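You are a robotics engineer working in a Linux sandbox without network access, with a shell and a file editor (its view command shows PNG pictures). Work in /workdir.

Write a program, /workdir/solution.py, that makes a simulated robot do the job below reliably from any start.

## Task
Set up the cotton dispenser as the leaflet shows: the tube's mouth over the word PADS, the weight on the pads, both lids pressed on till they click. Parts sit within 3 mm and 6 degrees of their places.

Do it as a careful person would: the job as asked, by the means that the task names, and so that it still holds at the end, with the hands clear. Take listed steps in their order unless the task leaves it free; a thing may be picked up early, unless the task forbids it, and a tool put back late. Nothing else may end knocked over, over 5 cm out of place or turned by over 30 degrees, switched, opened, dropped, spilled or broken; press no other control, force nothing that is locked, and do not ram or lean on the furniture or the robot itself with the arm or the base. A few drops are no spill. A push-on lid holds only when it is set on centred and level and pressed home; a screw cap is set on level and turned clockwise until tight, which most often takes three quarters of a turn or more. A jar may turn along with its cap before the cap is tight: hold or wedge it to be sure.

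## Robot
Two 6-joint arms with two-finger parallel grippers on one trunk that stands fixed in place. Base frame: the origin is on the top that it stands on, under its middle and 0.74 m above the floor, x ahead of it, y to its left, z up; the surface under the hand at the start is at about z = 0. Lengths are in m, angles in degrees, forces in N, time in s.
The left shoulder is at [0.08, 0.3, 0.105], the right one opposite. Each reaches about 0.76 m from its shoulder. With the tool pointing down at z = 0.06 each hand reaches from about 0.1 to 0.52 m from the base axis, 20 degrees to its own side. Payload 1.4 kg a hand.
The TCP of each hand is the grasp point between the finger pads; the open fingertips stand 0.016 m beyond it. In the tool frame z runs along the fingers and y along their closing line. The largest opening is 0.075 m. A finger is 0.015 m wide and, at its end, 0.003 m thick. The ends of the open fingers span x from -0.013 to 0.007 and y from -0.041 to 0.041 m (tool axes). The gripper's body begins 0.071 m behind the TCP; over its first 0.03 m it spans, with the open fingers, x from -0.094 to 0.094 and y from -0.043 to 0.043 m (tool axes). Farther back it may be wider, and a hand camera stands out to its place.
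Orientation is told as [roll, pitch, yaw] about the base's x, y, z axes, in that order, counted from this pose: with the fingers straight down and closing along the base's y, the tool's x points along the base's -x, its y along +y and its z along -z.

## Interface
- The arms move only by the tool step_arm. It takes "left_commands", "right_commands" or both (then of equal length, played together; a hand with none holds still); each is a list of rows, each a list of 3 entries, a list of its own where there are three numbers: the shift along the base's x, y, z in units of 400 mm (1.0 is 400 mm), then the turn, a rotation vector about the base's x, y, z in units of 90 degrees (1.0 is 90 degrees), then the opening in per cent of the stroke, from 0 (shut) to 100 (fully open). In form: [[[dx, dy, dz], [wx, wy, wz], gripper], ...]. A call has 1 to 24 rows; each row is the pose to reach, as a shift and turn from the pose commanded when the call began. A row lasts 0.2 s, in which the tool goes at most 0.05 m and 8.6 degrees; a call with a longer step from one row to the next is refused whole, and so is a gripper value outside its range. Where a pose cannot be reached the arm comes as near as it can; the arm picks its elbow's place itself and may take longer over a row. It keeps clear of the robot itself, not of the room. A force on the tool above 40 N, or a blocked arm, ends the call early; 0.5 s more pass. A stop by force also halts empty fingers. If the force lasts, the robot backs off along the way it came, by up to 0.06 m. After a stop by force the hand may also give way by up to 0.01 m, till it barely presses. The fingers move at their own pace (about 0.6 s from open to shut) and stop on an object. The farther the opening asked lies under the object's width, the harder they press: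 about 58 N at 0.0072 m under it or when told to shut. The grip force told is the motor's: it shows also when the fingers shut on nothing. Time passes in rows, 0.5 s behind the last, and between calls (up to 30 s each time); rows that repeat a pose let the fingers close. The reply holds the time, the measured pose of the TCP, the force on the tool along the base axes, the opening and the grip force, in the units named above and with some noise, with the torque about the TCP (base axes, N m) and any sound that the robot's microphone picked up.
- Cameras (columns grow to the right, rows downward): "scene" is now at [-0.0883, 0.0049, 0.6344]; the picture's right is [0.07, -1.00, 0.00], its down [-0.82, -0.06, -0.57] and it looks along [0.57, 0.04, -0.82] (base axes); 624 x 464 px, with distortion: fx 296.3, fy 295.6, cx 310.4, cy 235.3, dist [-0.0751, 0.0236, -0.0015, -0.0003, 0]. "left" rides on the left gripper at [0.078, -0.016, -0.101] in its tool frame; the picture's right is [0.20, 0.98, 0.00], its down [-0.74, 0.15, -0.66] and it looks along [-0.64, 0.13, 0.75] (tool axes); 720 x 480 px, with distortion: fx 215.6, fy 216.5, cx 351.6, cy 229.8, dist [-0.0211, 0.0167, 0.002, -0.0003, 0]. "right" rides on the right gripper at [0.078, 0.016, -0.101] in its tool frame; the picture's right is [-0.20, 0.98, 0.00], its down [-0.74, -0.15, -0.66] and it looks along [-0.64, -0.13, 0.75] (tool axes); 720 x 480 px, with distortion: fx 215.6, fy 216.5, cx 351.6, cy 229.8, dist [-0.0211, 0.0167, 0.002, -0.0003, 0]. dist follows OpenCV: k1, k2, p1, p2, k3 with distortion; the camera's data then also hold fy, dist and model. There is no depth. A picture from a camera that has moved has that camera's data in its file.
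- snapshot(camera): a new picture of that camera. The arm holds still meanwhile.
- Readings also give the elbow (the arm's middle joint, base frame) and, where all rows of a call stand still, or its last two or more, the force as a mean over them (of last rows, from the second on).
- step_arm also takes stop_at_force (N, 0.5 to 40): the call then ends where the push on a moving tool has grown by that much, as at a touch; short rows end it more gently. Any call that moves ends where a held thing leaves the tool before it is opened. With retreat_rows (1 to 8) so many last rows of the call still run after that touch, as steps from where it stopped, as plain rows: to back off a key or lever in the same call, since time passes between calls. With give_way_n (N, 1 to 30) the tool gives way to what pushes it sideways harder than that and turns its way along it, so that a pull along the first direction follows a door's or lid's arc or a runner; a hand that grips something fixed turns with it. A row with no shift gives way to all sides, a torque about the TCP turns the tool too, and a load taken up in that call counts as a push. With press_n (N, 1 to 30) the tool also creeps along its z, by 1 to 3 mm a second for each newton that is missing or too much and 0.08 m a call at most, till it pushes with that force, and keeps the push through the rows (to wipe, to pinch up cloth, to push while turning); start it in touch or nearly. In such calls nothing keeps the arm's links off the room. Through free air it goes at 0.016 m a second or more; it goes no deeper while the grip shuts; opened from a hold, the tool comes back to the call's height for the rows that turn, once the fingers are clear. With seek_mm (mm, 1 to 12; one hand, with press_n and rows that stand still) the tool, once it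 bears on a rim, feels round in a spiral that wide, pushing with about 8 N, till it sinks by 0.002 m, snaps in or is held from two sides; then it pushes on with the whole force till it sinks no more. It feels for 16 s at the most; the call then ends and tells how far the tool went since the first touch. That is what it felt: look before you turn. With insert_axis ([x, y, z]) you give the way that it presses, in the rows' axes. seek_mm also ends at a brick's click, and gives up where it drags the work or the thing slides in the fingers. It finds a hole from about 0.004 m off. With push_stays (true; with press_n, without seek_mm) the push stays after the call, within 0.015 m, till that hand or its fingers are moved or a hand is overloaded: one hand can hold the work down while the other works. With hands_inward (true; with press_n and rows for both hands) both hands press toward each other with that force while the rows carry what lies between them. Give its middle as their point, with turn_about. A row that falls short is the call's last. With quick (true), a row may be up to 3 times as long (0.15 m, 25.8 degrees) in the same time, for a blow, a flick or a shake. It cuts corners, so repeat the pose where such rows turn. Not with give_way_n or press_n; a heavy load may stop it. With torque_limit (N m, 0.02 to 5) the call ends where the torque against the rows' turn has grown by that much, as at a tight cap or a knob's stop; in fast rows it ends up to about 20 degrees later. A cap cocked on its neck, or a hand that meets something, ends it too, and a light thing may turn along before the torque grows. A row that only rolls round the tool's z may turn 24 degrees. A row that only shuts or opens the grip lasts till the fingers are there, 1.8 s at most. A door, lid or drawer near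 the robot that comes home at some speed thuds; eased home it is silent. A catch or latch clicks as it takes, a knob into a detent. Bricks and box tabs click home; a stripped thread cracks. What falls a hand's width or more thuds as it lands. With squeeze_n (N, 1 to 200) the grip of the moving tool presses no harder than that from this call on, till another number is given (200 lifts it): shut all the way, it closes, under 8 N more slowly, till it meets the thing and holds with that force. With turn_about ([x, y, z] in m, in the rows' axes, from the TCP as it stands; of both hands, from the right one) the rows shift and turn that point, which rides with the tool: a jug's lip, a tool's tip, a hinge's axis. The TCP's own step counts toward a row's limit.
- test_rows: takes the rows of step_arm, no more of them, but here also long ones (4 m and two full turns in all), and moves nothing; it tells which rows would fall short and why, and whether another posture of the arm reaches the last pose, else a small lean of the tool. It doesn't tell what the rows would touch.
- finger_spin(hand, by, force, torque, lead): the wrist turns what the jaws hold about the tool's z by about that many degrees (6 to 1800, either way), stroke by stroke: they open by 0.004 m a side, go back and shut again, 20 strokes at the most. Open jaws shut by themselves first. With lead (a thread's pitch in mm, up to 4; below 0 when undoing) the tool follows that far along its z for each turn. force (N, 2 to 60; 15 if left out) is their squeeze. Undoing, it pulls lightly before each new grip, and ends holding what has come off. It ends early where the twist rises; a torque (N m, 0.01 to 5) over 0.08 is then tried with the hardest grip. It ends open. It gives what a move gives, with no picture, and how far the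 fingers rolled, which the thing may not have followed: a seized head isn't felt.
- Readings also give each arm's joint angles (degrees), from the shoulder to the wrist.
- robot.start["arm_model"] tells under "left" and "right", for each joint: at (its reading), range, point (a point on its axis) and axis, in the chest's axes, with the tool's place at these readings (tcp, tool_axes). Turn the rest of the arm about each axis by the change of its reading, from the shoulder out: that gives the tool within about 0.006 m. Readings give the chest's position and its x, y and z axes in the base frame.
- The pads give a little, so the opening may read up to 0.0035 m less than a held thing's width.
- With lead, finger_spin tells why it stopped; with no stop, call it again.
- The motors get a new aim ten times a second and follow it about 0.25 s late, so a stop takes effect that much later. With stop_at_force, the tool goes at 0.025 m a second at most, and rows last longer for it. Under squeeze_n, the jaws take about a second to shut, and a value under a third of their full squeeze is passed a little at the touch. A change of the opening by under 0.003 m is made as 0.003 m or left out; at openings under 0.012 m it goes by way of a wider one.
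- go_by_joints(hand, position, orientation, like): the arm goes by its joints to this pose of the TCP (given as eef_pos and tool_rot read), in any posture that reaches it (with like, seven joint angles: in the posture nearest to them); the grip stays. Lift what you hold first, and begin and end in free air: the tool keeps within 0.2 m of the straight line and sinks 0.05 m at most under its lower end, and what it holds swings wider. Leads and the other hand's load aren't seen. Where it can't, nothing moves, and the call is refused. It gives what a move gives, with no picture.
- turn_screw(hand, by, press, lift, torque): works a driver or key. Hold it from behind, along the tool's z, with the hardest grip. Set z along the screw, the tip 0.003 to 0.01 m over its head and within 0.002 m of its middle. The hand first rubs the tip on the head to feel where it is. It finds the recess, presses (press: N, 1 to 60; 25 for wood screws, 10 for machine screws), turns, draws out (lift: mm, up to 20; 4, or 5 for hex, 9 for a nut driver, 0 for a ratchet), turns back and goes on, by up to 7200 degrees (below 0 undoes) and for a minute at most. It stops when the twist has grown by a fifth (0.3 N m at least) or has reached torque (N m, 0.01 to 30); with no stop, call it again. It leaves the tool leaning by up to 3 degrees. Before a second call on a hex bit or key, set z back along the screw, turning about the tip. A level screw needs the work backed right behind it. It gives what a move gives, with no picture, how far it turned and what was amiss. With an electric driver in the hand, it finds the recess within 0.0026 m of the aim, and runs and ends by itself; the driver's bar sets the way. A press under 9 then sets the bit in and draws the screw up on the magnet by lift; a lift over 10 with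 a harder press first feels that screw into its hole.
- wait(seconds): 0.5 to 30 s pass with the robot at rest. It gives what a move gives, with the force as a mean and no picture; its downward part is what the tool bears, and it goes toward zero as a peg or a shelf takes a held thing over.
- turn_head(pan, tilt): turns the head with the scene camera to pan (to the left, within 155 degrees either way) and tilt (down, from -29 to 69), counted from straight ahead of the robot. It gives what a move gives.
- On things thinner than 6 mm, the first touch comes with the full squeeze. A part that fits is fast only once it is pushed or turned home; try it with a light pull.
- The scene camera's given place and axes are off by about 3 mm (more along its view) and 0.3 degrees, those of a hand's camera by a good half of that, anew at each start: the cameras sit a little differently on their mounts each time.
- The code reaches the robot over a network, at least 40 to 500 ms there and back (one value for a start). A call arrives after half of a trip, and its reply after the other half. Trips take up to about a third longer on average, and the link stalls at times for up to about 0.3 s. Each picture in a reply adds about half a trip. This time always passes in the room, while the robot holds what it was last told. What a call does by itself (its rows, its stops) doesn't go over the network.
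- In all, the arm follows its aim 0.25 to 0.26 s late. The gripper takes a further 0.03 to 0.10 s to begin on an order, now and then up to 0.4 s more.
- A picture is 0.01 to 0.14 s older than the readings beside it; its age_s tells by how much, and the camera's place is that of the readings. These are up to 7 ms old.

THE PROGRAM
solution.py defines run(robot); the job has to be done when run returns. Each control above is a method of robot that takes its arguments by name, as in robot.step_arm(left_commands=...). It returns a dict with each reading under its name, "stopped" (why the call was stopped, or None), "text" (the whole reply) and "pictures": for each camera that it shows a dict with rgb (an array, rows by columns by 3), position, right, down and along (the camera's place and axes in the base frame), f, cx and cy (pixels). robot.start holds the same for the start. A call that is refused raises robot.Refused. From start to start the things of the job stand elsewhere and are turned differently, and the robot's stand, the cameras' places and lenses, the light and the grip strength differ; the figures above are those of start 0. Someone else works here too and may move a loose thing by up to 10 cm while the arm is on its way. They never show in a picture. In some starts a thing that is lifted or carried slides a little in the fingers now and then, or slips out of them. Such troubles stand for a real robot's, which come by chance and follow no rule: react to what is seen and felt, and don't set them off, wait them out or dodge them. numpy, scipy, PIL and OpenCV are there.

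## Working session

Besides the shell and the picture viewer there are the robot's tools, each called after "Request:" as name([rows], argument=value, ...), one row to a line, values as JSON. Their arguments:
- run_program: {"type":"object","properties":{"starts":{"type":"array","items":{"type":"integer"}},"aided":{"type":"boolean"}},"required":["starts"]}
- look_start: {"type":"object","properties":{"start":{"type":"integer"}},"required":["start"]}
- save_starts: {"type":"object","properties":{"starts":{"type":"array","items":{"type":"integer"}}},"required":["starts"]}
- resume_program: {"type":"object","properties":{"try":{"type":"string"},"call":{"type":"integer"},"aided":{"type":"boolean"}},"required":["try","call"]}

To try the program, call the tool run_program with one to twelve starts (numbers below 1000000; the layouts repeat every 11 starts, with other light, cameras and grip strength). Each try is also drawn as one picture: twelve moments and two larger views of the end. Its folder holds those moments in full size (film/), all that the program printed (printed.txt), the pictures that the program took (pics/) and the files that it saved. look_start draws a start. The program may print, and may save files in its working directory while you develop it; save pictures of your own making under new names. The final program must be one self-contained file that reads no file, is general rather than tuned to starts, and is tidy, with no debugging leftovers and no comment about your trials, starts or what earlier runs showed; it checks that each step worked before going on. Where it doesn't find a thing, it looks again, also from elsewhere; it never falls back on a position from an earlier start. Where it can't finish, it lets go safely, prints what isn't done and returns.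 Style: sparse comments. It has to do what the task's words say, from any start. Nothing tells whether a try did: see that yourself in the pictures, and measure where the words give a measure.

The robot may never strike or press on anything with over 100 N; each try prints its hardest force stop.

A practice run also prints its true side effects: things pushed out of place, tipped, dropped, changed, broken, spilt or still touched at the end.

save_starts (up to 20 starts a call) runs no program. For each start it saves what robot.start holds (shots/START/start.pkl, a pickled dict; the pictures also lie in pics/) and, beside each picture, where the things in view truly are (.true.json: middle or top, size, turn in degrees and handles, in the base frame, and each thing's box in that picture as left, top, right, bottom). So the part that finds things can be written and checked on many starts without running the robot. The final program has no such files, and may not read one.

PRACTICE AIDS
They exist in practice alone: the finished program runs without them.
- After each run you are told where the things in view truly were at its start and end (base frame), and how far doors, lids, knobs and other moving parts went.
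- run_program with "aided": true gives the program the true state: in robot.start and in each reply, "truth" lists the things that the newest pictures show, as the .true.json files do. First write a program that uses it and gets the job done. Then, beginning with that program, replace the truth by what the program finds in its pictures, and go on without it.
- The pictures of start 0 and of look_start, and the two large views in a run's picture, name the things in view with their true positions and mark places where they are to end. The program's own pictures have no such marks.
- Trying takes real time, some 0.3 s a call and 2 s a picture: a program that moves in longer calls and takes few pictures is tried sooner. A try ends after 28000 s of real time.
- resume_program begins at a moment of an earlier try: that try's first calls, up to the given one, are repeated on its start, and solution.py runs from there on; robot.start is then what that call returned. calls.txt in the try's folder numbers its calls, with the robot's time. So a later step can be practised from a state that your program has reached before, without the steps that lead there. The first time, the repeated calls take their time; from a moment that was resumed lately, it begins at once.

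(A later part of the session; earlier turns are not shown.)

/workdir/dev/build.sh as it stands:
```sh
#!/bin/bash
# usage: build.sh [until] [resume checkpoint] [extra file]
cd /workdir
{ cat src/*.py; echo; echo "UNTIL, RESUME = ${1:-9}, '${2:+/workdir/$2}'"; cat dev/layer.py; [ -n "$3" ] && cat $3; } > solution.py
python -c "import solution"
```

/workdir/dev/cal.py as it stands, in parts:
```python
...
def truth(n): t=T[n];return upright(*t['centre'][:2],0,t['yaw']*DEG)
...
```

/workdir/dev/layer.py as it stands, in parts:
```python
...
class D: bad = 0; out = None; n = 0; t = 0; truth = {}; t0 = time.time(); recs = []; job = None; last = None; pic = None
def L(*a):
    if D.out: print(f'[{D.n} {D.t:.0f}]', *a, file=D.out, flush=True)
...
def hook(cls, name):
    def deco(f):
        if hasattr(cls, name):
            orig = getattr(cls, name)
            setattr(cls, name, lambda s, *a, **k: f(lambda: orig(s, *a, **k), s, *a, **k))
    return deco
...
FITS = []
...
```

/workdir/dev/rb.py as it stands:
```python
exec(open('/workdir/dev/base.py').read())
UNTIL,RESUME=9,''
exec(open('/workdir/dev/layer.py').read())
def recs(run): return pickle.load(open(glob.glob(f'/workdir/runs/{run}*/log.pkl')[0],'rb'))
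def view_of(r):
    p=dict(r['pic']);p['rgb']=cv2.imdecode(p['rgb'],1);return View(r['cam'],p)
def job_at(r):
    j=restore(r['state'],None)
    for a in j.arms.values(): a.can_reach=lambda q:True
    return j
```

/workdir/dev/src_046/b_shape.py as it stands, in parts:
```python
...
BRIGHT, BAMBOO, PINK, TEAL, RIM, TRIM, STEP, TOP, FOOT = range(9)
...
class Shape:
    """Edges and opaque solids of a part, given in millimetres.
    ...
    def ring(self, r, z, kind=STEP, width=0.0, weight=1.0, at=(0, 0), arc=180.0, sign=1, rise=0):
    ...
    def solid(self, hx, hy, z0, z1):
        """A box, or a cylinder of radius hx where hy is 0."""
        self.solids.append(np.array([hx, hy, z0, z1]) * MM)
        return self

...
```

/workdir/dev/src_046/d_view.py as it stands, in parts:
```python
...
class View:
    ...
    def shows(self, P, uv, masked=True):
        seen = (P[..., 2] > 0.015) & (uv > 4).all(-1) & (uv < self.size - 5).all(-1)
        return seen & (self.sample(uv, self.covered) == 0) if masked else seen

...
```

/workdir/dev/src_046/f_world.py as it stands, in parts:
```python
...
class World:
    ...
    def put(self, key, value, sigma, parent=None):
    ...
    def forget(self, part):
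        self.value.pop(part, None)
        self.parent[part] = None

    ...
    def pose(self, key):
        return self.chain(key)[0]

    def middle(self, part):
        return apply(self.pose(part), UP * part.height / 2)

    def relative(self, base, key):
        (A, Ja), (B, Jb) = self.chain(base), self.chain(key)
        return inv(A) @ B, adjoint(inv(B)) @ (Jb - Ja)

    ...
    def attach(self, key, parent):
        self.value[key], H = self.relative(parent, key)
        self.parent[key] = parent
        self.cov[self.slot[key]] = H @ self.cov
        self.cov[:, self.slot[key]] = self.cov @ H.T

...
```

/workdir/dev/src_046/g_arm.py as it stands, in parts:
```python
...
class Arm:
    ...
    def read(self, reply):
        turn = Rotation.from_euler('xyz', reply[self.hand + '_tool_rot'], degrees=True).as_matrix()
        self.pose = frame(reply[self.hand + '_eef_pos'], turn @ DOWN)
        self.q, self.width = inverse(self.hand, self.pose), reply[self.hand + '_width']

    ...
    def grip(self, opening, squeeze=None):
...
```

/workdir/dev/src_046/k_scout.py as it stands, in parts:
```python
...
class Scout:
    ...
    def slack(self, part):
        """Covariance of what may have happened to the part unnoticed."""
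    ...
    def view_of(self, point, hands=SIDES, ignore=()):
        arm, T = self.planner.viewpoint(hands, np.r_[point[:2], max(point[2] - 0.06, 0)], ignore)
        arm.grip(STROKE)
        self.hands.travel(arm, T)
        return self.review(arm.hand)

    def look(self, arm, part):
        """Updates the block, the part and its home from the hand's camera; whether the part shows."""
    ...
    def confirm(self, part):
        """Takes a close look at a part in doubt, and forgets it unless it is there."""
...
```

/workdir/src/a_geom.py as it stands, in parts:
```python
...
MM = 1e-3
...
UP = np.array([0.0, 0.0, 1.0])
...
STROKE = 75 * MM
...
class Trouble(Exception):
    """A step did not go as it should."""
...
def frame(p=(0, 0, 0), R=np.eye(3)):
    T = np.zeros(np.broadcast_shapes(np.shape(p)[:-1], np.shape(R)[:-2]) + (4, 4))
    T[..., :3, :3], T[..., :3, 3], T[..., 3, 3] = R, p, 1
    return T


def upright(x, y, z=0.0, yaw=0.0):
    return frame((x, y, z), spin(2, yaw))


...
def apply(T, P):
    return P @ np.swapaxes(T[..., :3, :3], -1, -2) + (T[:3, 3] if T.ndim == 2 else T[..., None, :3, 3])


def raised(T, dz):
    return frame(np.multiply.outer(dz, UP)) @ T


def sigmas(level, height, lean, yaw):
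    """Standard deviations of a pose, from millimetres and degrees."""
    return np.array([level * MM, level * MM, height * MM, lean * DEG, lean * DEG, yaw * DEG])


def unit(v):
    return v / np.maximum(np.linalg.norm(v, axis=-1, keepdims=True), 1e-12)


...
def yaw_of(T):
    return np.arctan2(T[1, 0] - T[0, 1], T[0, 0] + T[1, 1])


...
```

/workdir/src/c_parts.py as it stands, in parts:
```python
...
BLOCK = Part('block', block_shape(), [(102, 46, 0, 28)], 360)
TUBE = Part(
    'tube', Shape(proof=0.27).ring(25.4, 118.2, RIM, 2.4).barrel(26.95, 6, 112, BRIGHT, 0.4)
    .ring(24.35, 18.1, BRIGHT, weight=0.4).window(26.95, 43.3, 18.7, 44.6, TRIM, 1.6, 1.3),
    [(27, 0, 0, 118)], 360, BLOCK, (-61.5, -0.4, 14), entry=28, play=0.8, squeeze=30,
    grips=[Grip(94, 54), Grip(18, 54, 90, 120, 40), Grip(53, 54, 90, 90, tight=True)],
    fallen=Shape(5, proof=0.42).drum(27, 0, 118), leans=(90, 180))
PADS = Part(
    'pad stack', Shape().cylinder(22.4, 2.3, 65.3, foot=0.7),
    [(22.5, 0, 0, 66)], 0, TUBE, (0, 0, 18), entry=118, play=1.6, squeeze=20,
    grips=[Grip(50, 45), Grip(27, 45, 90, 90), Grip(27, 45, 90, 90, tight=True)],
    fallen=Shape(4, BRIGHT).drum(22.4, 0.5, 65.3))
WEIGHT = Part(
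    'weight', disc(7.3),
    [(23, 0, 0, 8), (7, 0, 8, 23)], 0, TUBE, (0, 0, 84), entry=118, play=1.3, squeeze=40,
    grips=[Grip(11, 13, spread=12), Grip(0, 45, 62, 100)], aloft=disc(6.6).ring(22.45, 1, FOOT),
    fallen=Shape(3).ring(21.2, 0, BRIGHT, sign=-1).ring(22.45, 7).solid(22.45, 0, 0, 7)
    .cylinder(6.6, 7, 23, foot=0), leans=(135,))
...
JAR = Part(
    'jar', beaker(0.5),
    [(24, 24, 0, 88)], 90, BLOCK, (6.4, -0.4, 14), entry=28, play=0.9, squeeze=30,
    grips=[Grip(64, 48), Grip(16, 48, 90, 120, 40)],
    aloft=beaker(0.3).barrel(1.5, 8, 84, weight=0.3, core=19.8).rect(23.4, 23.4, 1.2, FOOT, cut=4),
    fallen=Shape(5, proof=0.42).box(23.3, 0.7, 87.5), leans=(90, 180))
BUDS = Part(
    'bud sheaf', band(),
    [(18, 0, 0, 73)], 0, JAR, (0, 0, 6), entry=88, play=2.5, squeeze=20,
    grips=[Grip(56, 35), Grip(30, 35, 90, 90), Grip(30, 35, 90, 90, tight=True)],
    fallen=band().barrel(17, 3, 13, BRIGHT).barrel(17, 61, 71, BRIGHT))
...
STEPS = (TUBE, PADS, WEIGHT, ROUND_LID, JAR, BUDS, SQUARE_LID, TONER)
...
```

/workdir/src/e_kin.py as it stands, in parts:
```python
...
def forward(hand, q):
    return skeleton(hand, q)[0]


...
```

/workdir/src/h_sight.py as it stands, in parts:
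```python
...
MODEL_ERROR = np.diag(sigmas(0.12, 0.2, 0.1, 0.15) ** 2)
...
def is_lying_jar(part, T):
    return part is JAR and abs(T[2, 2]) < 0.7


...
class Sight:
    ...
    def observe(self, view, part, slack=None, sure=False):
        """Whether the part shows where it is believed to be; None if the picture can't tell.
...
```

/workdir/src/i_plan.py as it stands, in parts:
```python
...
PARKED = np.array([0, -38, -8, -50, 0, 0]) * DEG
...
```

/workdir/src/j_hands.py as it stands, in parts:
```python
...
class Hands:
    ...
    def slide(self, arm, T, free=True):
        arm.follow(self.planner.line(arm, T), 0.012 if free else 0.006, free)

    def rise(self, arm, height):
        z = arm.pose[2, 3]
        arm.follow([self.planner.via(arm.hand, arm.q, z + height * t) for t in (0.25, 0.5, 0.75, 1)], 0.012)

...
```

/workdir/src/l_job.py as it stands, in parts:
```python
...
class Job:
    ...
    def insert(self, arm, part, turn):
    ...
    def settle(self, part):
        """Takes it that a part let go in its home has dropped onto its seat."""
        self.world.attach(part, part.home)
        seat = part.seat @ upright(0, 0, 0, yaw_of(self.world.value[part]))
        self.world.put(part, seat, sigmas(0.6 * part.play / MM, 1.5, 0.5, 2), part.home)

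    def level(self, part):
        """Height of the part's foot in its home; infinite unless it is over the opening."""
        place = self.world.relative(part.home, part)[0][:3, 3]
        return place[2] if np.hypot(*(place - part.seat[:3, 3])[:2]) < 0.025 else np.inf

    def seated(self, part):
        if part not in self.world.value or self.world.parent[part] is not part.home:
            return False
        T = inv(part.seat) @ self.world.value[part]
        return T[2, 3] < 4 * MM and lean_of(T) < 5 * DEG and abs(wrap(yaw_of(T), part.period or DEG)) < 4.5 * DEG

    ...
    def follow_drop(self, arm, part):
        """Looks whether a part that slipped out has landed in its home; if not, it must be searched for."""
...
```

```bash
cd /workdir; cp -r src dev/src_050; cat > /tmp/e.py <<'E'
import sys; sys.path.insert(0,'dev'); from ed import sub
sub('c_', "TWO_ENDED = (TUBE, PADS, JAR, BUDS)\n", """TWO_ENDED = (TUBE, PADS, JAR, BUDS)
# What shows that a part is in the tube, where its outline would also fit the tube's own.
TELLTALES = {
    PADS: Shape(3, proof=0.35).ring(22.4, 65.3, BRIGHT),
    WEIGHT: Shape(1.5, proof=0.24).ring(6.6, 23, BRIGHT).ring(6.6, 7.3, BRIGHT, sign=-1).solid(6.5, 0, 7.3, 22.9)}
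""")
sub('h_', '''    def shortlist(self, part, poses):''', '''    def proves(self, view, part):
        """Whether the part's telltale shows."""
        if part not in TELLTALES:
            return False
        M, H = self.world.relative(view.name, part)
        fit = view.fit(TELLTALES[part], M, H @ self.world.cov @ H.T + 4 * MODEL_ERROR)
        return bool(fit) and fit.quality > TELLTALES[part].proof

    def shortlist(self, part, poses):''',
'''        if is_lying_jar(part, T):
            top =''', '''        if is_lying_jar(part, T):
            if unit(self.world.pose(view.name)[:3, 3] - self.world.middle(part))[2] < 0.5:
                return 0.0  # its ends can be told apart only from above
            top =''')
sub('k_', '''    def search(self, view, part, around=None):''', '''    def rim_under(self, part):
        """The middle of its home's opening, if the part was lost over that."""
        if part in self.lost and part.home in self.world.value:
            rim = apply(self.world.pose(part.home), np.r_[part.seat[:2, 3], part.entry])
            if np.hypot(*(rim - self.lost[part])[:2]) < 0.06:
                return rim
        return None

    def search(self, view, part, around=None):''',
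'''        if part in self.lost and part.home in self.world.value:
            rim = apply(self.world.pose(part.home), np.r_[part.seat[:2, 3], part.entry])
            if np.hypot(*(rim - self.lost[part])[:2]) < 0.06 and self.sight.search(
                    view, part, [raised(T, rim[2]) for T in poses], rim[:2] + [[-0.03], [0.03]], shunned):
                return True
            poses +=''', '''        rim = self.rim_under(part)
        if rim is not None and self.sight.search(
                view, part, [raised(T, rim[2]) for T in poses], rim[:2] + [[-0.03], [0.03]], shunned):
            return True
        if part in self.lost and part in STEPS:
            poses +=''',
'''    def find(self, part):
        if self.confirm(part):
            return
''', '''    def settle(self, part, turn=0.0):
        """Takes it that the part has dropped onto its seat."""
        seat = part.seat @ upright(0, 0, 0, turn)
        self.world.put(part, seat, sigmas(0.6 * part.play / MM, 1.5, 0.5, 2), part.home)

    def fell_home(self, part):
        """Looks whether a part that was lost over its home has landed in it."""
        rim = self.rim_under(part)
        if rim is None:
            return False
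        with suppress(Trouble):
            view = self.view_of(rim + UP * part.height, ignore=[part.home, PADS, WEIGHT, BUDS])
            if part.home is not BLOCK:
                self.sight.observe(view, part.home)
            self.settle(part)
            proved = self.sight.proves(view, part)
            seen = self.sight.observe(view, part, None if proved else self.slack(part), True)
            if proved or seen and (part not in TELLTALES or self.sight.proves(view, part)):
                self.sure.add(part)
                return True
        self.world.forget(part)
        return False

    def find(self, part):
        if self.confirm(part) or self.fell_home(part):
            return
''')
sub('l_', '''        """Takes it that a part let go in its home has dropped onto its seat."""
        self.world.attach(part, part.home)
        seat = part.seat @ upright(0, 0, 0, yaw_of(self.world.value[part]))
        self.world.put(part, seat, sigmas(0.6 * part.play / MM, 1.5, 0.5, 2), part.home)
''', '''        self.scout.settle(part, yaw_of(self.world.relative(part.home, part)[0]))
''',
'''            scout.find(part)
            scout.backdrops''', '''            scout.find(part)
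            if self.seated(part):
                return
            scout.backdrops''',
'''        if not self.scout.look(arm, lid) or not self.seated(lid):
            raise''', '''        if not self.scout.look(arm, lid):
            self.scout.lose(lid)
        if not self.seated(lid):
            raise''',
'''    def follow_drop(self, arm, part):
        """Looks whether a part that slipped out has landed in its home; if not, it must be searched for."""
        above = self.level(part) - part.entry
        self.scout.lost[part] = self.world.middle(part)
        self.settle(part)
        landed = above < -2 * MM
        try:
            self.hands.rise(arm, 0.04)
            arm.grip(STROKE)
            landed = (above < 0.04 and self.scout.look(arm, part)) or landed
        finally:
            if not landed:
                self.world.forget(part)

''', '',
'''                self.follow_drop(arm, part)
''', '''                self.scout.lose(part)
                self.hands.rise(arm, 0.05)
''')
sub('k_', '''    def dismiss(self, part):''', '''    def lose(self, part):
        self.lost[part] = self.world.middle(part)
        self.world.forget(part)

    def dismiss(self, part):''')
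E
python /tmp/e.py; dev/build.sh; cat dev/smoke.py | head -40; cat src/g_arm.py
```

```text
exec(open('/workdir/dev/rb.py').read())
P=[r for r in recs('027_start33') if r['kind']=='pic']
j=job_at(P[0]);v=j.sight.prepare(view_of(P[0]));j.sight.take=lambda c:v;j.scout.find=lambda p:None;j.scout.view_of=lambda *a,**k:v
j.scout.survey();print([p.name for p in j.world.parts()])
j.scout.review('scene');o=j.planner.next_move(TUBE);j.planner.viewpoint(SIDES,np.array([.3,0,0]))
j.planner.route(o.arm,j.world.aim(o.arm.hand,raised(j.world.pose(TUBE)@o.grasp,.05)));print('smoke ok')
# ---------------------------------------------------------------- driving an arm

class Arm:
    """Drives one arm through postures, with each joint's command led ahead by its friction."""

    STIFFNESS = np.array([80.0, 80, 80, 10, 10, 10])

    def __init__(self, robot, hand, world):
        self.robot, self.hand, self.world, self.tool = robot, hand, world, (hand, 'tool')
        self.heading, self.drag = np.zeros(6), np.zeros((2, 6))
        self.read(robot.start)
        self.first, self.bias, self.evidence = self.pose, np.zeros(3), 0.04 * np.eye(3)
        self.command, self.opening, self.hold, self.clicks = self.pose, self.width, None, 0
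        world.add_arm(hand, self.q, inv(self.pose) @ View(hand, robot.start['pictures'][hand]).told)

    def read(self, reply):
        turn = Rotation.from_euler('xyz', reply[self.hand + '_tool_rot'], degrees=True).as_matrix()
        self.pose = frame(reply[self.hand + '_eef_pos'], turn @ DOWN)
        self.q, self.width = inverse(self.hand, self.pose), reply[self.hand + '_width']

    def sync(self, pose):
        """Takes over the pose that comes with a picture, with the steady bias that the plain readings have."""
        A = np.eye(3) - (pose @ inv(self.first))[:3, :3]
        gap = np.clip((self.pose - pose)[:3, 3] - A @ self.bias, -1.5 * MM, 1.5 * MM)
        self.evidence += A.T @ A
        self.bias += np.linalg.solve(self.evidence, A.T @ gap)
        self.pose = frame(A @ self.bias) @ pose
        self.q = inverse(self.hand, self.pose)
        self.world.move(self.hand, self.q, self.heading)

    def load(self):
        return next((part for part in self.world.parts() if self.world.parent[part] == self.tool), None)

    def grips(self):
        return -4.5 * MM < self.width - self.hold.width < 2.5 * MM

    def rows(self, poses):
        grip, turn, rows = float(np.clip(100 * self.opening / STROKE, 0, 100)), np.zeros(3), []
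        for T in poses:
            short = rotvec(T[:3, :3] @ self.command[:3, :3].T)
            turn = short if np.linalg.norm(short - turn) < np.pi else short - 2 * np.pi * unit(short)
            rows.append([((T - self.command)[:3, 3] / 0.4).tolist(), (turn / (90 * DEG)).tolist(), grip])
        return {self.hand + '_commands': rows}

    def can_reach(self, postures):
        return 'fall short' not in self.robot.test_rows(**self.rows(forward(self.hand, postures)))['text']

    def play(self, poses, **options):
        try:
            reply = self.robot.step_arm(**self.rows(poses), **options)
        except self.robot.Refused as refusal:
            raise Trouble(f'the {self.hand} arm refused a move ({refusal})') from None
        self.read(reply)
        self.world.move(self.hand, self.q, self.heading)
        self.clicks += 'snap' in reply['text'] or 'click' in reply['text']
        if reply['stopped']:
            self.command = self.pose
            raise Trouble(f"the {self.hand} arm was stopped ({reply['stopped']})")
        if 'out of reach' in reply['text']:
            self.reset()
            raise Shortfall(f'the {self.hand} arm fell short')
        self.command = poses[-1]

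    def reset(self):
        """Rows count from the commanded pose, so it is set anew once it is no longer known."""
        for T in (self.pose, self.command):
            with suppress(self.robot.Refused):
                turn = Rotation.from_matrix(T[:3, :3] @ DOWN).as_euler('xyz', degrees=True).tolist()
                self.read(self.robot.go_by_joints(hand=self.hand, position=T[:3, 3].tolist(), orientation=turn))
                self.command = T
                return self.world.move(self.hand, self.q, self.heading)

    def send(self, postures):
        poses = [self.command]
        for T in forward(self.hand, np.array(postures)):
            last, way = poses[-1], untwist(inv(poses[-1]) @ T)
            n = int(max(np.linalg.norm(way[:3]) / 0.048, np.linalg.norm(way[3:]) / (8.3 * DEG))) + 1
            poses += [last @ twist(way * (k + 1) / n) for k in range(n)]
        for i in range(1, len(poses), 24):
            self.play(poses[i:i + 24])

    def lead(self, q, way):
        """The command under which joints that come the given way (0: at rest) stop at q."""
        T, joints, _ = skeleton(self.hand, q * [0, 1, 1, 1, 1, 1])
        load = abs(np.dot([2.0, 2.3, 1.1], np.r_[joints[2:4, 0], T[0, 3]] - joints[1, 0]))
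        friction = np.array([0.45, 0.15 + load, 1.25, 1.2, 1.05, 0.9]) * DEG
        return q + way * friction + (self.drag[0] * (1 - way) + self.drag[1] * (1 + way)) / 2

    def learn(self, goal, way):
        if np.abs(goal - self.q).max() > (3.5 if goal[2] > -45 * DEG else 6) * DEG:  # a stretched arm follows loosely
            raise Trouble(f'something holds the {self.hand} arm back')
        miss = np.clip(goal - self.q, -DEG, DEG)
        self.drag = np.clip(self.drag + 0.45 * miss * [way < 0, way > 0], -1.5 * DEG, 1.5 * DEG)

    def follow(self, path, pace=0.03, free=True):
        """Goes through the postures, easing in and out; pace is the longest row."""
        path = np.vstack([self.q, path])
        shift = np.linalg.norm(np.diff(forward(self.hand, path)[:, :3, 3], axis=0), axis=1)
        gone = np.r_[0, np.cumsum(np.maximum(shift, 0.25 * np.abs(np.diff(path, axis=0)).max(1)) + 1e-9)]
        n = int(gone[-1] / pace) + 3
        speed = np.minimum(np.minimum(np.arange(n), np.arange(n)[::-1]) + 1, 3)
        at = np.r_[0, np.cumsum(speed)] / speed.sum() * gone[-1]
        path = np.array([np.interp(at, gone, joint) for joint in path.T]).T
        ways = np.sign(np.diff(path, axis=0)) * (np.ptp(path, axis=0) > 0.25 * DEG)
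        rows = [self.lead(q, way) for q, way in zip(path[1:], ways)]
        self.heading = np.where(ways[-1], ways[-1], self.heading)
        self.send(rows + rows[-1:] * 2 + [self.lead(path[-1], 0)])
        if free:
            self.learn(path[-1], ways[-1] * (ways[-1] * (path[-1] - path[-6:][0]) > 0.7 * DEG))

    def stroke(self, goal, way):
        """Backs joints off and runs them up to the goal: from rest they would stick, then jump."""
        self.heading = np.where(way, way, self.heading)
        self.send([self.lead(goal - way * 0.8 * DEG, -way)] * 2 + [self.lead(goal, way)] * 3 + [self.lead(goal, 0)])
        self.learn(goal, way)

    def bow(self, angle, push=0.0):
        """Turns the shoulder alone, then bears down with push newtons; the other joints hold."""
        way = np.eye(6)[1] * np.sign(angle)
        brace = -push * jacobian(self.hand, self.q, TIP)[2] / self.STIFFNESS
        rows = [self.lead(self.q + way * abs(angle) * t, way) + brace * t for t in (0.3, 0.7, 1, 1, 1)]
        self.heading = np.where(way, way, self.heading)
        self.send(rows + [self.lead(self.q + way * abs(angle) / 2, 0)])

    def rest(self):
        self.send([self.lead(self.q, 0)] * 3)

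    def grip(self, opening, squeeze=None):
        unchanged, self.opening = opening == self.opening, min(opening, STROKE)
        for _ in range(0 if unchanged else 6):
            before = self.width
            self.play([self.command] * 2, **({'squeeze_n': squeeze} if squeeze else {}))
            if abs(self.width - before) < 0.4 * MM or abs(self.width - self.opening) < MM:
                break
```

```bash
cd /workdir; cat > /tmp/e.py <<'E'
import sys; sys.path.insert(0,'dev'); from ed import sub
sub('l_', '''    def settle(self, part):
        self.scout.settle(part, yaw_of(self.world.relative(part.home, part)[0]))

''', '',
'''        self.settle(part)
''', '''        self.scout.settle(part, yaw_of(self.world.relative(part.home, part)[0]))
''',
'''            elif part:
                self.scout.lose(part)
                self.hands.rise(arm, 0.05)
            elif arm.pose[2, 3] < 0.22:
''', '''            elif part or arm.pose[2, 3] < 0.22:
                if part:
                    self.scout.lose(part)
''')
E
python /tmp/e.py; sed -n 120,175p dev/layer.py; cat dev/x3.py | head -30; python - <<'E'
exec(open('/workdir/dev/base.py').read())
print(forward('left',PARKED))
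E
```

```text
    @hook(Job, nm)
    def _(go, s, *a, nm=nm, **k):
        part = a[0].part if nm == 'pick' else next((x for x in a if isinstance(x, Part)), None)
        if nm == 'pick': L('plan', a[0].arm.hand, 'cost %.1f' % a[0].cost, 'grip', part.grips.index(a[0].grip), 'roll %.0f' % (np.arcsin((s.world.pose(part) @ a[0].grasp)[2, 1]) / DEG), a[0].spot is not None and a[0].spot[:3, 3])
        if nm == 'recover':
            D.bad += 1; open(f'ck_{D.n}.pkl', 'wb').write(state(s))
            if D.bad > getattr(D, "most", 7): raise KeyboardInterrupt
        L('==', nm, part and part.name, 'real %.0fs' % (time.time() - D.t0))
        if nm == 'step':
            open(f'ck_{D.n}.pkl', 'wb').write(state(s))
            if STEPS.index(part) >= UNTIL: raise KeyboardInterrupt
        try: r = go()
        except Trouble as t: L('TROUBLE', nm, t); raise
        if nm in ('insert', 'press') and part in D.truth and BLOCK in D.truth:
            b = D.truth[BLOCK]; t = D.truth[part]
            L('== true in block', (spin(2, -b['yaw'] * DEG) @ (np.array(t['centre']) - b['centre']) / MM).round(1), 'yaw', round(wrap((t.get('yaw', 0) - b['yaw']) * DEG, part.period or 1e-6) / DEG, 1), 'est in home', mmdeg(untwist(s.world.value[part])) if part in s.world.value else None)
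        return r
_run, _init = run, Job.__init__
def run(robot):
    D.out = open('out.txt', 'w'); spy = Spy(robot)
    def init(s, r):
        if RESUME:
            vars(s).update(vars(restore(open(RESUME, 'rb').read(), spy))); Job.begin = lambda s: s.recover() if any(a.load() for a in s.arms.values()) else None; D.n = int(RESUME.split('_')[-1][:-4])
        else: _init(s, r)
        D.job = s
    Job.__init__ = init
    try: _run(spy)
    except KeyboardInterrupt: pass
    except Exception: L(traceback.format_exc()); print(traceback.format_exc()[-90:])
    finally:
        L('END real %.0fs' % (time.time() - D.t0)); pickle.dump(D.recs, open('log.pkl', 'wb'))

X.collect = True
def work(s):
    s.begin(); w = s.world
    for part in STEPS:
        x_init(s)
        fake = part.home is not BLOCK and not s.seated(part.home)
        if fake:
            keep = w.value.get(part.home)
            w.put(part.home, part.home.seat, sigmas(1, 1, 1, 1), BLOCK)
        drop = part in X.todo
        for _ in range(3):
            try:
                D.bad = 0; s.install(part); break
            except Trouble as t:
                L('TROUBLE step', t)
                if fake: w.forget(part); part.home.name
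                with suppress(Trouble): s.recover()
                if drop and part not in X.todo: break
        if drop:
            s.hands.park(); s.sight.take('scene'); t = D.truth.get(part)
            L('!! LANDED', part.name, t)
            c = np.array(t['centre'])
            if c[2] > 0 and not (part in w.value and w.parent[part] is part.home):
                stub = Part('stub', Shape(), [(part.height / MM / 2 + 5 if t['tilt'] > 20 and part.height > .04 else part.radius / MM, 0, 0, t['foot_top_z'][1] / MM)], 0); ALLP.append(stub)
                w.put(stub, upright(*c[:2]), sigmas(1, 1, 1, 1))
                for whim in (0, 3):
                    with suppress(Trouble):
                        s.planner.whim = whim
                        arm, T = s.planner.viewpoint(SIDES, c * [1, 1, 0], [stub]); arm.grip(STROKE); s.hands.travel(arm, T)
[[ 0.1   0.    0.99  0.29]
 [ 0.    1.    0.    0.3 ]
 [-0.99  0.    0.1   0.51]
 [ 0.    0.    0.    1.  ]]
```

```bash
cd /workdir; cat > dev/x6.py <<'E'

# ---- practice drops over the home (dev only)
class X: rng = None; todo = None; inside = False
@hook(Job, 'enter')
def _(go, s, *a):
    X.inside = True
    try: return go()
    finally: X.inside = False
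@hook(Scout, 'fell_home')
def _(go, s, part):
    r = go()
    if part in s.lost: L('!! fell_home', part.name, r, D.job.seated(part), D.truth.get(part, {}).get('centre'), D.truth.get(part, {}).get('tilt'))
    return r
@hook(Sight, 'proves')
def _(go, s, view, part):
    FITS.clear(); r = go()
    if FITS: L('!! proves', part.name, r, FITS[0] and round(FITS[0].quality, 2))
    return r
@hook(Hands, 'lower')
def _(go, s, arm, part, *a):
    if X.rng is None:
        X.rng = np.random.default_rng(int(np.asarray(D.job.robot.start['pictures']['scene']['rgb']).sum()) % 100003)
        X.todo = [p for p in STEPS if p in (PADS, WEIGHT) or X.rng.random() < 0.7]
    if not X.inside or part not in X.todo: return go()
    X.todo.remove(part)
    if X.rng.random() < 0.4:
        a = X.rng.uniform(0, 7); s.slide(arm, frame(np.array([np.cos(a), np.sin(a), 1]) * X.rng.uniform(3, 9) * MM) @ s.world.pose(arm.tool))
    arm.grip(arm.hold.width + 0.008); s.rise(arm, 0.035); arm.grip(0)
    L('!! DROPPED', part.name)
    raise Trouble('practice drop')
D.most = 16; D.cap = 1500
E
dev/build.sh 9 "" dev/x6.py; python dev/smoke.py
```

```text
['leaflet', 'leaflet', 'block', 'toner', 'bud sheaf', 'round lid', 'square lid', 'pad stack', 'tube', 'weight']
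smoke ok
```

Request:
run_program(starts=[166,167,168,169,123,124], aided=true)

```text
start 166: the program ran to its end; ended at 1097 s after 474 calls; force stops 0; side effects: none; picture: runs/051_start166/film.png
truly, at the start (base frame, m): dispenser block middle [0.371, 0.115, 0.014], turned -105.0 degrees; pad tube middle [0.374, 0.288, 0.059], turned -59.0 degrees; cotton pad stack middle [0.482, 0.385, 0.033], turned -92.0 degrees; steel weight middle [0.252, 0.285, 0.012], turned -95.0 degrees; square bud jar middle [0.465, -0.215, 0.044], turned -93.0 degrees; cotton bud sheaf middle [0.341, -0.254, 0.037], turned -84.0 degrees; toner bottle middle [0.519, -0.291, 0.053], turned -71.0 degrees; round bamboo lid middle [0.244, 0.366, 0.014], turned -123.0 degrees; square bamboo lid middle [0.211, -0.216, 0.014], turned -116.0 degrees; wipe drawer middle [0.445, -0.372, 0.015], turned -89.0 degrees; wipe drawer middle [0.29, -0.37, 0.015], turned -92.0 degrees; wipe drawer middle [0.285, -0.46, 0.015], turned -88.0 degrees; green unit frame middle [0.388, -0.555, 0.059], turned -90.0 degrees; dispenser leaflet middle [0.58, 0.046, 0.133], turned -93.0 degrees; drawer unit leaflet middle [0.599, -0.645, 0.133], turned -90.0 degrees
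truly, at the end (base frame, m): dispenser block middle [0.371, 0.115, 0.014], turned -105.0 degrees; pad tube middle [0.386, 0.175, 0.073], turned -105.0 degrees; cotton pad stack middle [0.385, 0.174, 0.065], turned -122.0 degrees; steel weight middle [0.386, 0.174, 0.109], turned -124.0 degrees; square bud jar middle [0.37, 0.109, 0.058], turned -15.0 degrees; cotton bud sheaf middle [0.37, 0.109, 0.056], turned -39.0 degrees; toner bottle middle [0.431, -0.036, 0.019], turned 113.0 degrees; round bamboo lid middle [0.386, 0.175, 0.139], turned 133.0 degrees; square bamboo lid middle [0.37, 0.109, 0.109], turned -15.0 degrees; dispenser leaflet middle [0.58, 0.046, 0.133], turned -93.0 degrees; wipe drawer middle [0.445, -0.372, 0.015], turned -89.0 degrees; wipe drawer middle [0.285, -0.46, 0.015], turned -88.0 degrees
Setback: practice drop.
Setback: practice drop.
Setback: practice drop.
Setback: practice drop.
Setback: the square lid is not where it was.
Setback: practice drop.

start 167: the program ran to its end; ended at 1175 s after 468 calls; force stops 0; side effects: none; picture: runs/051_start167/film.png
truly, at the start (base frame, m): dispenser block middle [0.321, 0.108, 0.014], turned -58.0 degrees; pad tube middle [0.284, 0.283, 0.059], turned -20.0 degrees; cotton pad stack middle [0.27, 0.399, 0.033], turned -83.0 degrees; steel weight middle [0.18, 0.232, 0.012], turned -78.0 degrees; square bud jar middle [0.403, -0.173, 0.044], turned -67.0 degrees; cotton bud sheaf middle [0.342, -0.294, 0.037], turned -120.0 degrees; toner bottle middle [0.454, -0.24, 0.053], turned -91.0 degrees; round bamboo lid middle [0.182, 0.365, 0.014], turned -102.0 degrees; square bamboo lid middle [0.172, -0.106, 0.014], turned -106.0 degrees; wipe drawer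 middle [0.445, -0.372, 0.015], turned -89.0 degrees; wipe drawer middle [0.29, -0.37, 0.015], turned -92.0 degrees; wipe drawer middle [0.285, -0.46, 0.015], turned -88.0 degrees; green unit frame middle [0.388, -0.555, 0.059], turned -90.0 degrees; dispenser leaflet middle [0.582, 0.02, 0.133], turned -90.0 degrees; drawer unit leaflet middle [0.599, -0.645, 0.133], turned -90.0 degrees
truly, at the end (base frame, m): dispenser block middle [0.321, 0.108, 0.014], turned -58.0 degrees; pad tube middle [0.288, 0.16, 0.073], turned -57.0 degrees; cotton pad stack middle [0.288, 0.161, 0.065], turned -118.0 degrees; steel weight middle [0.287, 0.154, 0.11], turned 94.0 degrees; square bud jar middle [0.403, -0.173, 0.044], turned -67.0 degrees; cotton bud sheaf middle [0.342, -0.294, 0.037], turned -120.0 degrees; toner bottle middle [0.454, -0.24, 0.053], turned -91.0 degrees; round bamboo lid middle [0.182, 0.365, 0.014], turned -102.0 degrees; square bamboo lid middle [0.172, -0.106, 0.014], turned -106.0 degrees; dispenser leaflet middle [0.582, 0.02, 0.133], turned -90.0 degrees
Setback: practice drop.
Setback: practice drop.
Setback: practice drop.
Setback: the fingers did not close on the weight.
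Setback: the fingers did not close on the weight.
Setback: no arm can bring the weight to its place.
Setback: the fingers did not close on the weight.
Setback: no arm can bring the weight to its place.
Setback: the weight is not where it was.
Setback: no arm can bring the weight to its place.

start 168: the program ran to its end; ended at 1127 s after 418 calls; force stops 0; side effects: none; picture: runs/051_start168/film.png
truly, at the start (base frame, m): dispenser block middle [0.342, 0.216, 0.014], turned -88.0 degrees; pad tube middle [0.39, 0.401, 0.059], turned -28.0 degrees; cotton pad stack middle [0.475, 0.393, 0.033], turned -104.0 degrees; steel weight middle [0.186, 0.322, 0.012], turned -54.0 degrees; square bud jar middle [0.358, -0.143, 0.044], turned -87.0 degrees; cotton bud sheaf middle [0.236, -0.147, 0.037], turned -112.0 degrees; toner bottle middle [0.483, -0.199, 0.053], turned -84.0 degrees; square bamboo lid middle [0.25, 0.011, 0.014], turned -84.0 degrees; wipe drawer middle [0.445, -0.272, 0.015], turned -89.0 degrees; wipe drawer middle [0.29, -0.27, 0.015], turned -92.0 degrees; wipe drawer middle [0.285, -0.36, 0.015], turned -88.0 degrees; green unit frame middle [0.388, -0.455, 0.059], turned -90.0 degrees; dispenser leaflet middle [0.548, 0.113, 0.133], turned -85.0 degrees; drawer unit leaflet middle [0.599, -0.545, 0.133], turned -90.0 degrees
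truly, at the end (base frame, m): dispenser block middle [0.342, 0.216, 0.014], turned -88.0 degrees; pad tube middle [0.34, 0.278, 0.073], turned -88.0 degrees; cotton pad stack middle [0.34, 0.278, 0.065], turned -65.0 degrees; steel weight middle [0.335, 0.27, 0.11], turned 24.0 degrees; square bud jar middle [0.358, -0.143, 0.044], turned -87.0 degrees; cotton bud sheaf middle [0.236, -0.147, 0.037], turned -112.0 degrees; toner bottle middle [0.483, -0.199, 0.053], turned -84.0 degrees; round bamboo lid middle [0.198, 0.43, 0.014], turned -92.0 degrees; square bamboo lid middle [0.25, 0.011, 0.014], turned -84.0 degrees; dispenser leaflet middle [0.548, 0.113, 0.133], turned -85.0 degrees
Setback: practice drop.
Setback: no arm can bring the tube to its place.
Setback: the left arm was stopped (stopped in row 7 (left hand): the held thing left the tool; the commanded pose is now the measured one).
Setback: practice drop.
Setback: practice drop.
Setback: the weight does not show between the fingers.

start 169: the program ran to its end; ended at 1198 s after 434 calls; force stops 0; side effects: none; picture: runs/051_start169/film.png
truly, at the start (base frame, m): dispenser block middle [0.376, 0.125, 0.014], turned -66.0 degrees; pad tube middle [0.397, 0.295, 0.059], turned -47.0 degrees; cotton pad stack middle [0.335, 0.408, 0.033], turned -104.0 degrees; steel weight middle [0.178, 0.172, 0.012], turned -69.0 degrees; square bud jar middle [0.392, -0.145, 0.044], turned -131.0 degrees; cotton bud sheaf middle [0.263, -0.163, 0.037], turned -111.0 degrees; toner bottle middle [0.442, -0.278, 0.053], turned -95.0 degrees; round bamboo lid middle [0.252, 0.294, 0.014], turned -105.0 degrees; square bamboo lid middle [0.161, -0.125, 0.014], turned -91.0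 degrees; wipe drawer middle [0.445, -0.372, 0.015], turned -89.0 degrees; wipe drawer middle [0.29, -0.37, 0.015], turned -92.0 degrees; wipe drawer middle [0.285, -0.46, 0.015], turned -88.0 degrees; dispenser leaflet middle [0.587, 0.097, 0.133], turned -91.0 degrees; green unit frame middle [0.388, -0.555, 0.059], turned -90.0 degrees; drawer unit leaflet middle [0.599, -0.645, 0.133], turned -90.0 degrees
truly, at the end (base frame, m): dispenser block middle [0.376, 0.125, 0.014], turned -66.0 degrees; pad tube middle [0.35, 0.182, 0.073], turned -66.0 degrees; cotton pad stack middle [0.349, 0.182, 0.065], turned -179.0 degrees; steel weight middle [0.349, 0.182, 0.109], turned -59.0 degrees; square bud jar middle [0.378, 0.119, 0.058], turned -66.0 degrees; cotton bud sheaf middle [0.378, 0.119, 0.056], turned -63.0 degrees; toner bottle middle [0.442, -0.278, 0.053], turned -95.0 degrees; round bamboo lid middle [0.35, 0.182, 0.139], turned -139.0 degrees; square bamboo lid middle [0.161, -0.125, 0.014], turned -91.0 degrees; dispenser leaflet middle [0.587, 0.097, 0.133], turned -91.0 degrees
Setback: practice drop.
Setback: practice drop.
Setback: practice drop.
Setback: practice drop.
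Setback: the jar does not show between the fingers.
Setback: practice drop.
Setback: the bud sheaf is nowhere to be seen.

start 123: the program ran to its end; ended at 676 s after 391 calls; force stops 0; side effects: none; picture: runs/051_start123/film.png
truly, at the start (base frame, m): dispenser block middle [0.321, 0.108, 0.014], turned -58.0 degrees; pad tube middle [0.284, 0.283, 0.059], turned -21.0 degrees; cotton pad stack middle [0.27, 0.399, 0.033], turned -83.0 degrees; steel weight middle [0.18, 0.232, 0.012], turned -78.0 degrees; square bud jar middle [0.403, -0.173, 0.044], turned -67.0 degrees; cotton bud sheaf middle [0.342, -0.294, 0.037], turned -120.0 degrees; toner bottle middle [0.454, -0.24, 0.053], turned -91.0 degrees; round bamboo lid middle [0.182, 0.365, 0.014], turned -102.0 degrees; square bamboo lid middle [0.172, -0.106, 0.014], turned -106.0 degrees; wipe drawer middle [0.445, -0.372, 0.015], turned -89.0 degrees; wipe drawer middle [0.29, -0.37, 0.015], turned -92.0 degrees; wipe drawer middle [0.285, -0.46, 0.015], turned -88.0 degrees; green unit frame middle [0.388, -0.555, 0.059], turned -90.0 degrees; dispenser leaflet middle [0.582, 0.02, 0.133], turned -90.0 degrees; drawer unit leaflet middle [0.599, -0.645, 0.133], turned -90.0 degrees
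truly, at the end (base frame, m): dispenser block middle [0.321, 0.108, 0.014], turned -58.0 degrees; pad tube middle [0.289, 0.16, 0.073], turned -58.0 degrees; cotton pad stack middle [0.288, 0.16, 0.065], turned 158.0 degrees; steel weight middle [0.29, 0.16, 0.109], turned -106.0 degrees; square bud jar middle [0.325, 0.103, 0.058], turned 32.0 degrees; cotton bud sheaf middle [0.325, 0.103, 0.056], turned -20.0 degrees; toner bottle middle [0.356, 0.052, 0.067], turned -60.0 degrees; round bamboo lid middle [0.289, 0.16, 0.139], turned 169.0 degrees; square bamboo lid middle [0.325, 0.103, 0.109], turned 32.0 degrees
Setback: practice drop.
Setback: practice drop.
Setback: practice drop.
Setback: practice drop.
Setback: practice drop.
Setback: practice drop.
Setback: practice drop.

start 124: the program ran to its end; ended at 800 s after 415 calls; force stops 0; side effects: none; picture: runs/051_start124/film.png
truly, at the start (base frame, m): dispenser block middle [0.342, 0.216, 0.014], turned -88.0 degrees; pad tube middle [0.39, 0.401, 0.059], turned -28.0 degrees; cotton pad stack middle [0.475, 0.393, 0.033], turned -104.0 degrees; steel weight middle [0.186, 0.322, 0.012], turned -54.0 degrees; square bud jar middle [0.358, -0.143, 0.044], turned -87.0 degrees; cotton bud sheaf middle [0.236, -0.147, 0.037], turned -112.0 degrees; toner bottle middle [0.483, -0.199, 0.053], turned -84.0 degrees; square bamboo lid middle [0.25, 0.011, 0.014], turned -84.0 degrees; wipe drawer middle [0.445, -0.272, 0.015], turned -89.0 degrees; wipe drawer middle [0.29, -0.27, 0.015], turned -92.0 degrees; wipe drawer middle [0.285, -0.36, 0.015], turned -88.0 degrees; green unit frame middle [0.388, -0.455, 0.059], turned -90.0 degrees; dispenser leaflet middle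 [0.548, 0.113, 0.133], turned -85.0 degrees; drawer unit leaflet middle [0.599, -0.545, 0.133], turned -90.0 degrees
truly, at the end (base frame, m): dispenser block middle [0.342, 0.216, 0.014], turned -88.0 degrees; pad tube middle [0.341, 0.278, 0.073], turned -88.0 degrees; cotton pad stack middle [0.341, 0.278, 0.065], turned -170.0 degrees; steel weight middle [0.34, 0.279, 0.109], turned -104.0 degrees; square bud jar middle [0.342, 0.21, 0.058], turned -88.0 degrees; cotton bud sheaf middle [0.34, 0.209, 0.056], turned -117.0 degrees; toner bottle middle [0.344, 0.15, 0.067], turned -91.0 degrees; round bamboo lid middle [0.341, 0.278, 0.139], turned -159.0 degrees; square bamboo lid middle [0.342, 0.21, 0.109], turned 2.0 degrees
Setback: practice drop.
Setback: practice drop.
Setback: practice drop.
Setback: practice drop.
Setback: practice drop.
```

```bash
cd /workdir; for s in 166 167 168 169 123 124; do echo == $s; grep -e "TROUBLE step" -e "!! [Dfp]" -e CAP runs/051_start$s/out.txt | grep -v "practice drop" | cut -c1-110 | uniq | head -32; done
```

```text
== 166
[101 239] !! DROPPED pad stack
[112 257] !! proves pad stack True 0.71
[112 257] !! fell_home pad stack True True [0.386, 0.175, 0.065] 0
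[143 313] !! DROPPED weight
[154 331] !! proves weight True 0.54
[154 331] !! fell_home weight True True [0.386, 0.174, 0.109] 0
[181 379] !! DROPPED round lid
[192 397] !! fell_home round lid False False [0.389, 0.176, 0.143] 19
[274 589] !! DROPPED jar
[286 610] !! fell_home jar True True [0.369, 0.109, 0.058] 0
[329 687] TROUBLE step the square lid is not where it was
[437 913] !! DROPPED toner
[448 931] !! fell_home toner False False [0.431, -0.036, 0.019] 90
[475 1097] CAP
== 167
[56 128] !! DROPPED tube
[66 145] !! fell_home tube True True [0.288, 0.16, 0.073] 0
[109 222] !! DROPPED pad stack
[120 239] !! proves pad stack True 0.77
[120 239] !! fell_home pad stack True True [0.288, 0.161, 0.065] 0
[146 280] !! DROPPED weight
[157 298] !! proves weight False 0.1
[157 298] !! proves weight False 0.11
[157 298] !! fell_home weight False False [0.287, 0.154, 0.11] 135
[174 331] TROUBLE step the fingers did not close on the weight
[195 376] !! proves weight False 0.11
[195 376] !! proves weight False 0.1
[195 376] !! fell_home weight False False [0.287, 0.154, 0.11] 135
[248 543] TROUBLE step the fingers did not close on the weight
[267 588] !! proves weight False 0.18
[267 588] !! proves weight False 0.2
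[267 588] !! fell_home weight False False [0.287, 0.154, 0.11] 135
[273 607] TROUBLE step no arm can bring the weight to its place
[282 623] !! proves weight False 0.11
[282 623] !! proves weight False 0.17
[282 623] !! fell_home weight False False [0.287, 0.154, 0.11] 135
[321 734] TROUBLE step the fingers did not close on the weight
[342 775] !! proves weight False 0.04
[342 775] !! proves weight False 0.21
[342 775] !! fell_home weight False False [0.287, 0.154, 0.11] 135
[348 795] TROUBLE step no arm can bring the weight to its place
[357 813] !! proves weight False 0.21
[357 813] !! proves weight False 0.17
[357 813] !! fell_home weight False False [0.287, 0.154, 0.11] 135
[382 876] TROUBLE step the weight is not where it was
[402 915] !! proves weight False 0.17
[402 915] !! proves weight False 0.15
== 168
[59 142] !! DROPPED tube
[70 159] !! fell_home tube False False [0.302, 0.26, 0.058] 71
[106 338] TROUBLE step no arm can bring the tube to its place
[115 355] !! fell_home tube False False [0.302, 0.26, 0.058] 71
[166 526] TROUBLE step the left arm was stopped (stopped in row 7 (left hand): the held thing left the tool; t
[174 539] !! fell_home tube False False [0.286, 0.449, 0.027] 90
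[272 748] !! DROPPED pad stack
[283 764] !! proves pad stack True 0.66
[283 764] !! fell_home pad stack True True [0.341, 0.277, 0.065] 0
[309 805] !! DROPPED weight
[320 822] !! proves weight False 0.21
[320 822] !! proves weight False 0.05
[320 822] !! fell_home weight False False [0.335, 0.27, 0.11] 135
[392 1051] TROUBLE step the weight does not show between the fingers
[411 1084] !! proves weight False 0.16
[411 1084] !! proves weight False 0.03
[411 1084] !! fell_home weight False False [0.335, 0.27, 0.11] 135
[419 1104] CAP
== 169
[91 220] !! DROPPED pad stack
[102 240] !! proves pad stack False 0.05
[102 240] !! fell_home pad stack False False [0.355, 0.174, 0.152] 23
[184 461] !! DROPPED weight
[195 482] !! proves weight True 0.36
[195 482] !! fell_home weight True True [0.349, 0.182, 0.109] 0
[219 528] !! DROPPED round lid
[230 548] !! fell_home round lid True True [0.35, 0.182, 0.14] 0
[269 649] !! DROPPED jar
[281 673] !! fell_home jar False False [0.379, 0.119, 0.058] 0
[299 750] TROUBLE step the jar does not show between the fingers
[363 888] !! DROPPED bud sheaf
[373 906] !! fell_home bud sheaf False False [0.378, 0.119, 0.056] 0
[422 1154] TROUBLE step the bud sheaf is nowhere to be seen
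[428 1169] !! fell_home bud sheaf False False [0.378, 0.119, 0.056] 0
[435 1197] CAP
== 123
[45 107] !! DROPPED tube
[55 124] !! fell_home tube True True [0.289, 0.16, 0.073] 0
[87 181] !! DROPPED pad stack
[98 197] !! proves pad stack True 0.79
[98 197] !! fell_home pad stack True True [0.288, 0.16, 0.065] 0
[123 236] !! DROPPED weight
[134 253] !! proves weight True 0.35
[134 253] !! fell_home weight True True [0.29, 0.16, 0.109] 0
[158 291] !! DROPPED round lid
[169 308] !! fell_home round lid True True [0.289, 0.16, 0.14] 0
[218 393] !! DROPPED jar
[230 413] !! fell_home jar True True [0.325, 0.103, 0.058] 0
[286 507] !! DROPPED square lid
[297 524] !! fell_home square lid True False [0.327, 0.104, 0.113] 10
[376 652] !! DROPPED toner
[387 669] !! fell_home toner True True [0.356, 0.052, 0.067] 0
== 124
[101 216] !! DROPPED pad stack
[112 234] !! proves pad stack True 0.64
[112 234] !! fell_home pad stack True True [0.341, 0.278, 0.065] 0
[141 286] !! DROPPED weight
[152 305] !! proves weight True 0.4
[152 305] !! fell_home weight True True [0.34, 0.279, 0.109] 0
[251 492] !! DROPPED jar
[263 514] !! fell_home jar True True [0.342, 0.21, 0.058] 0
[333 650] !! DROPPED square lid
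[344 668] !! fell_home square lid True True [0.342, 0.21, 0.11] 0
[400 773] !! DROPPED toner
[411 792] !! fell_home toner True True [0.344, 0.15, 0.067] 0
```

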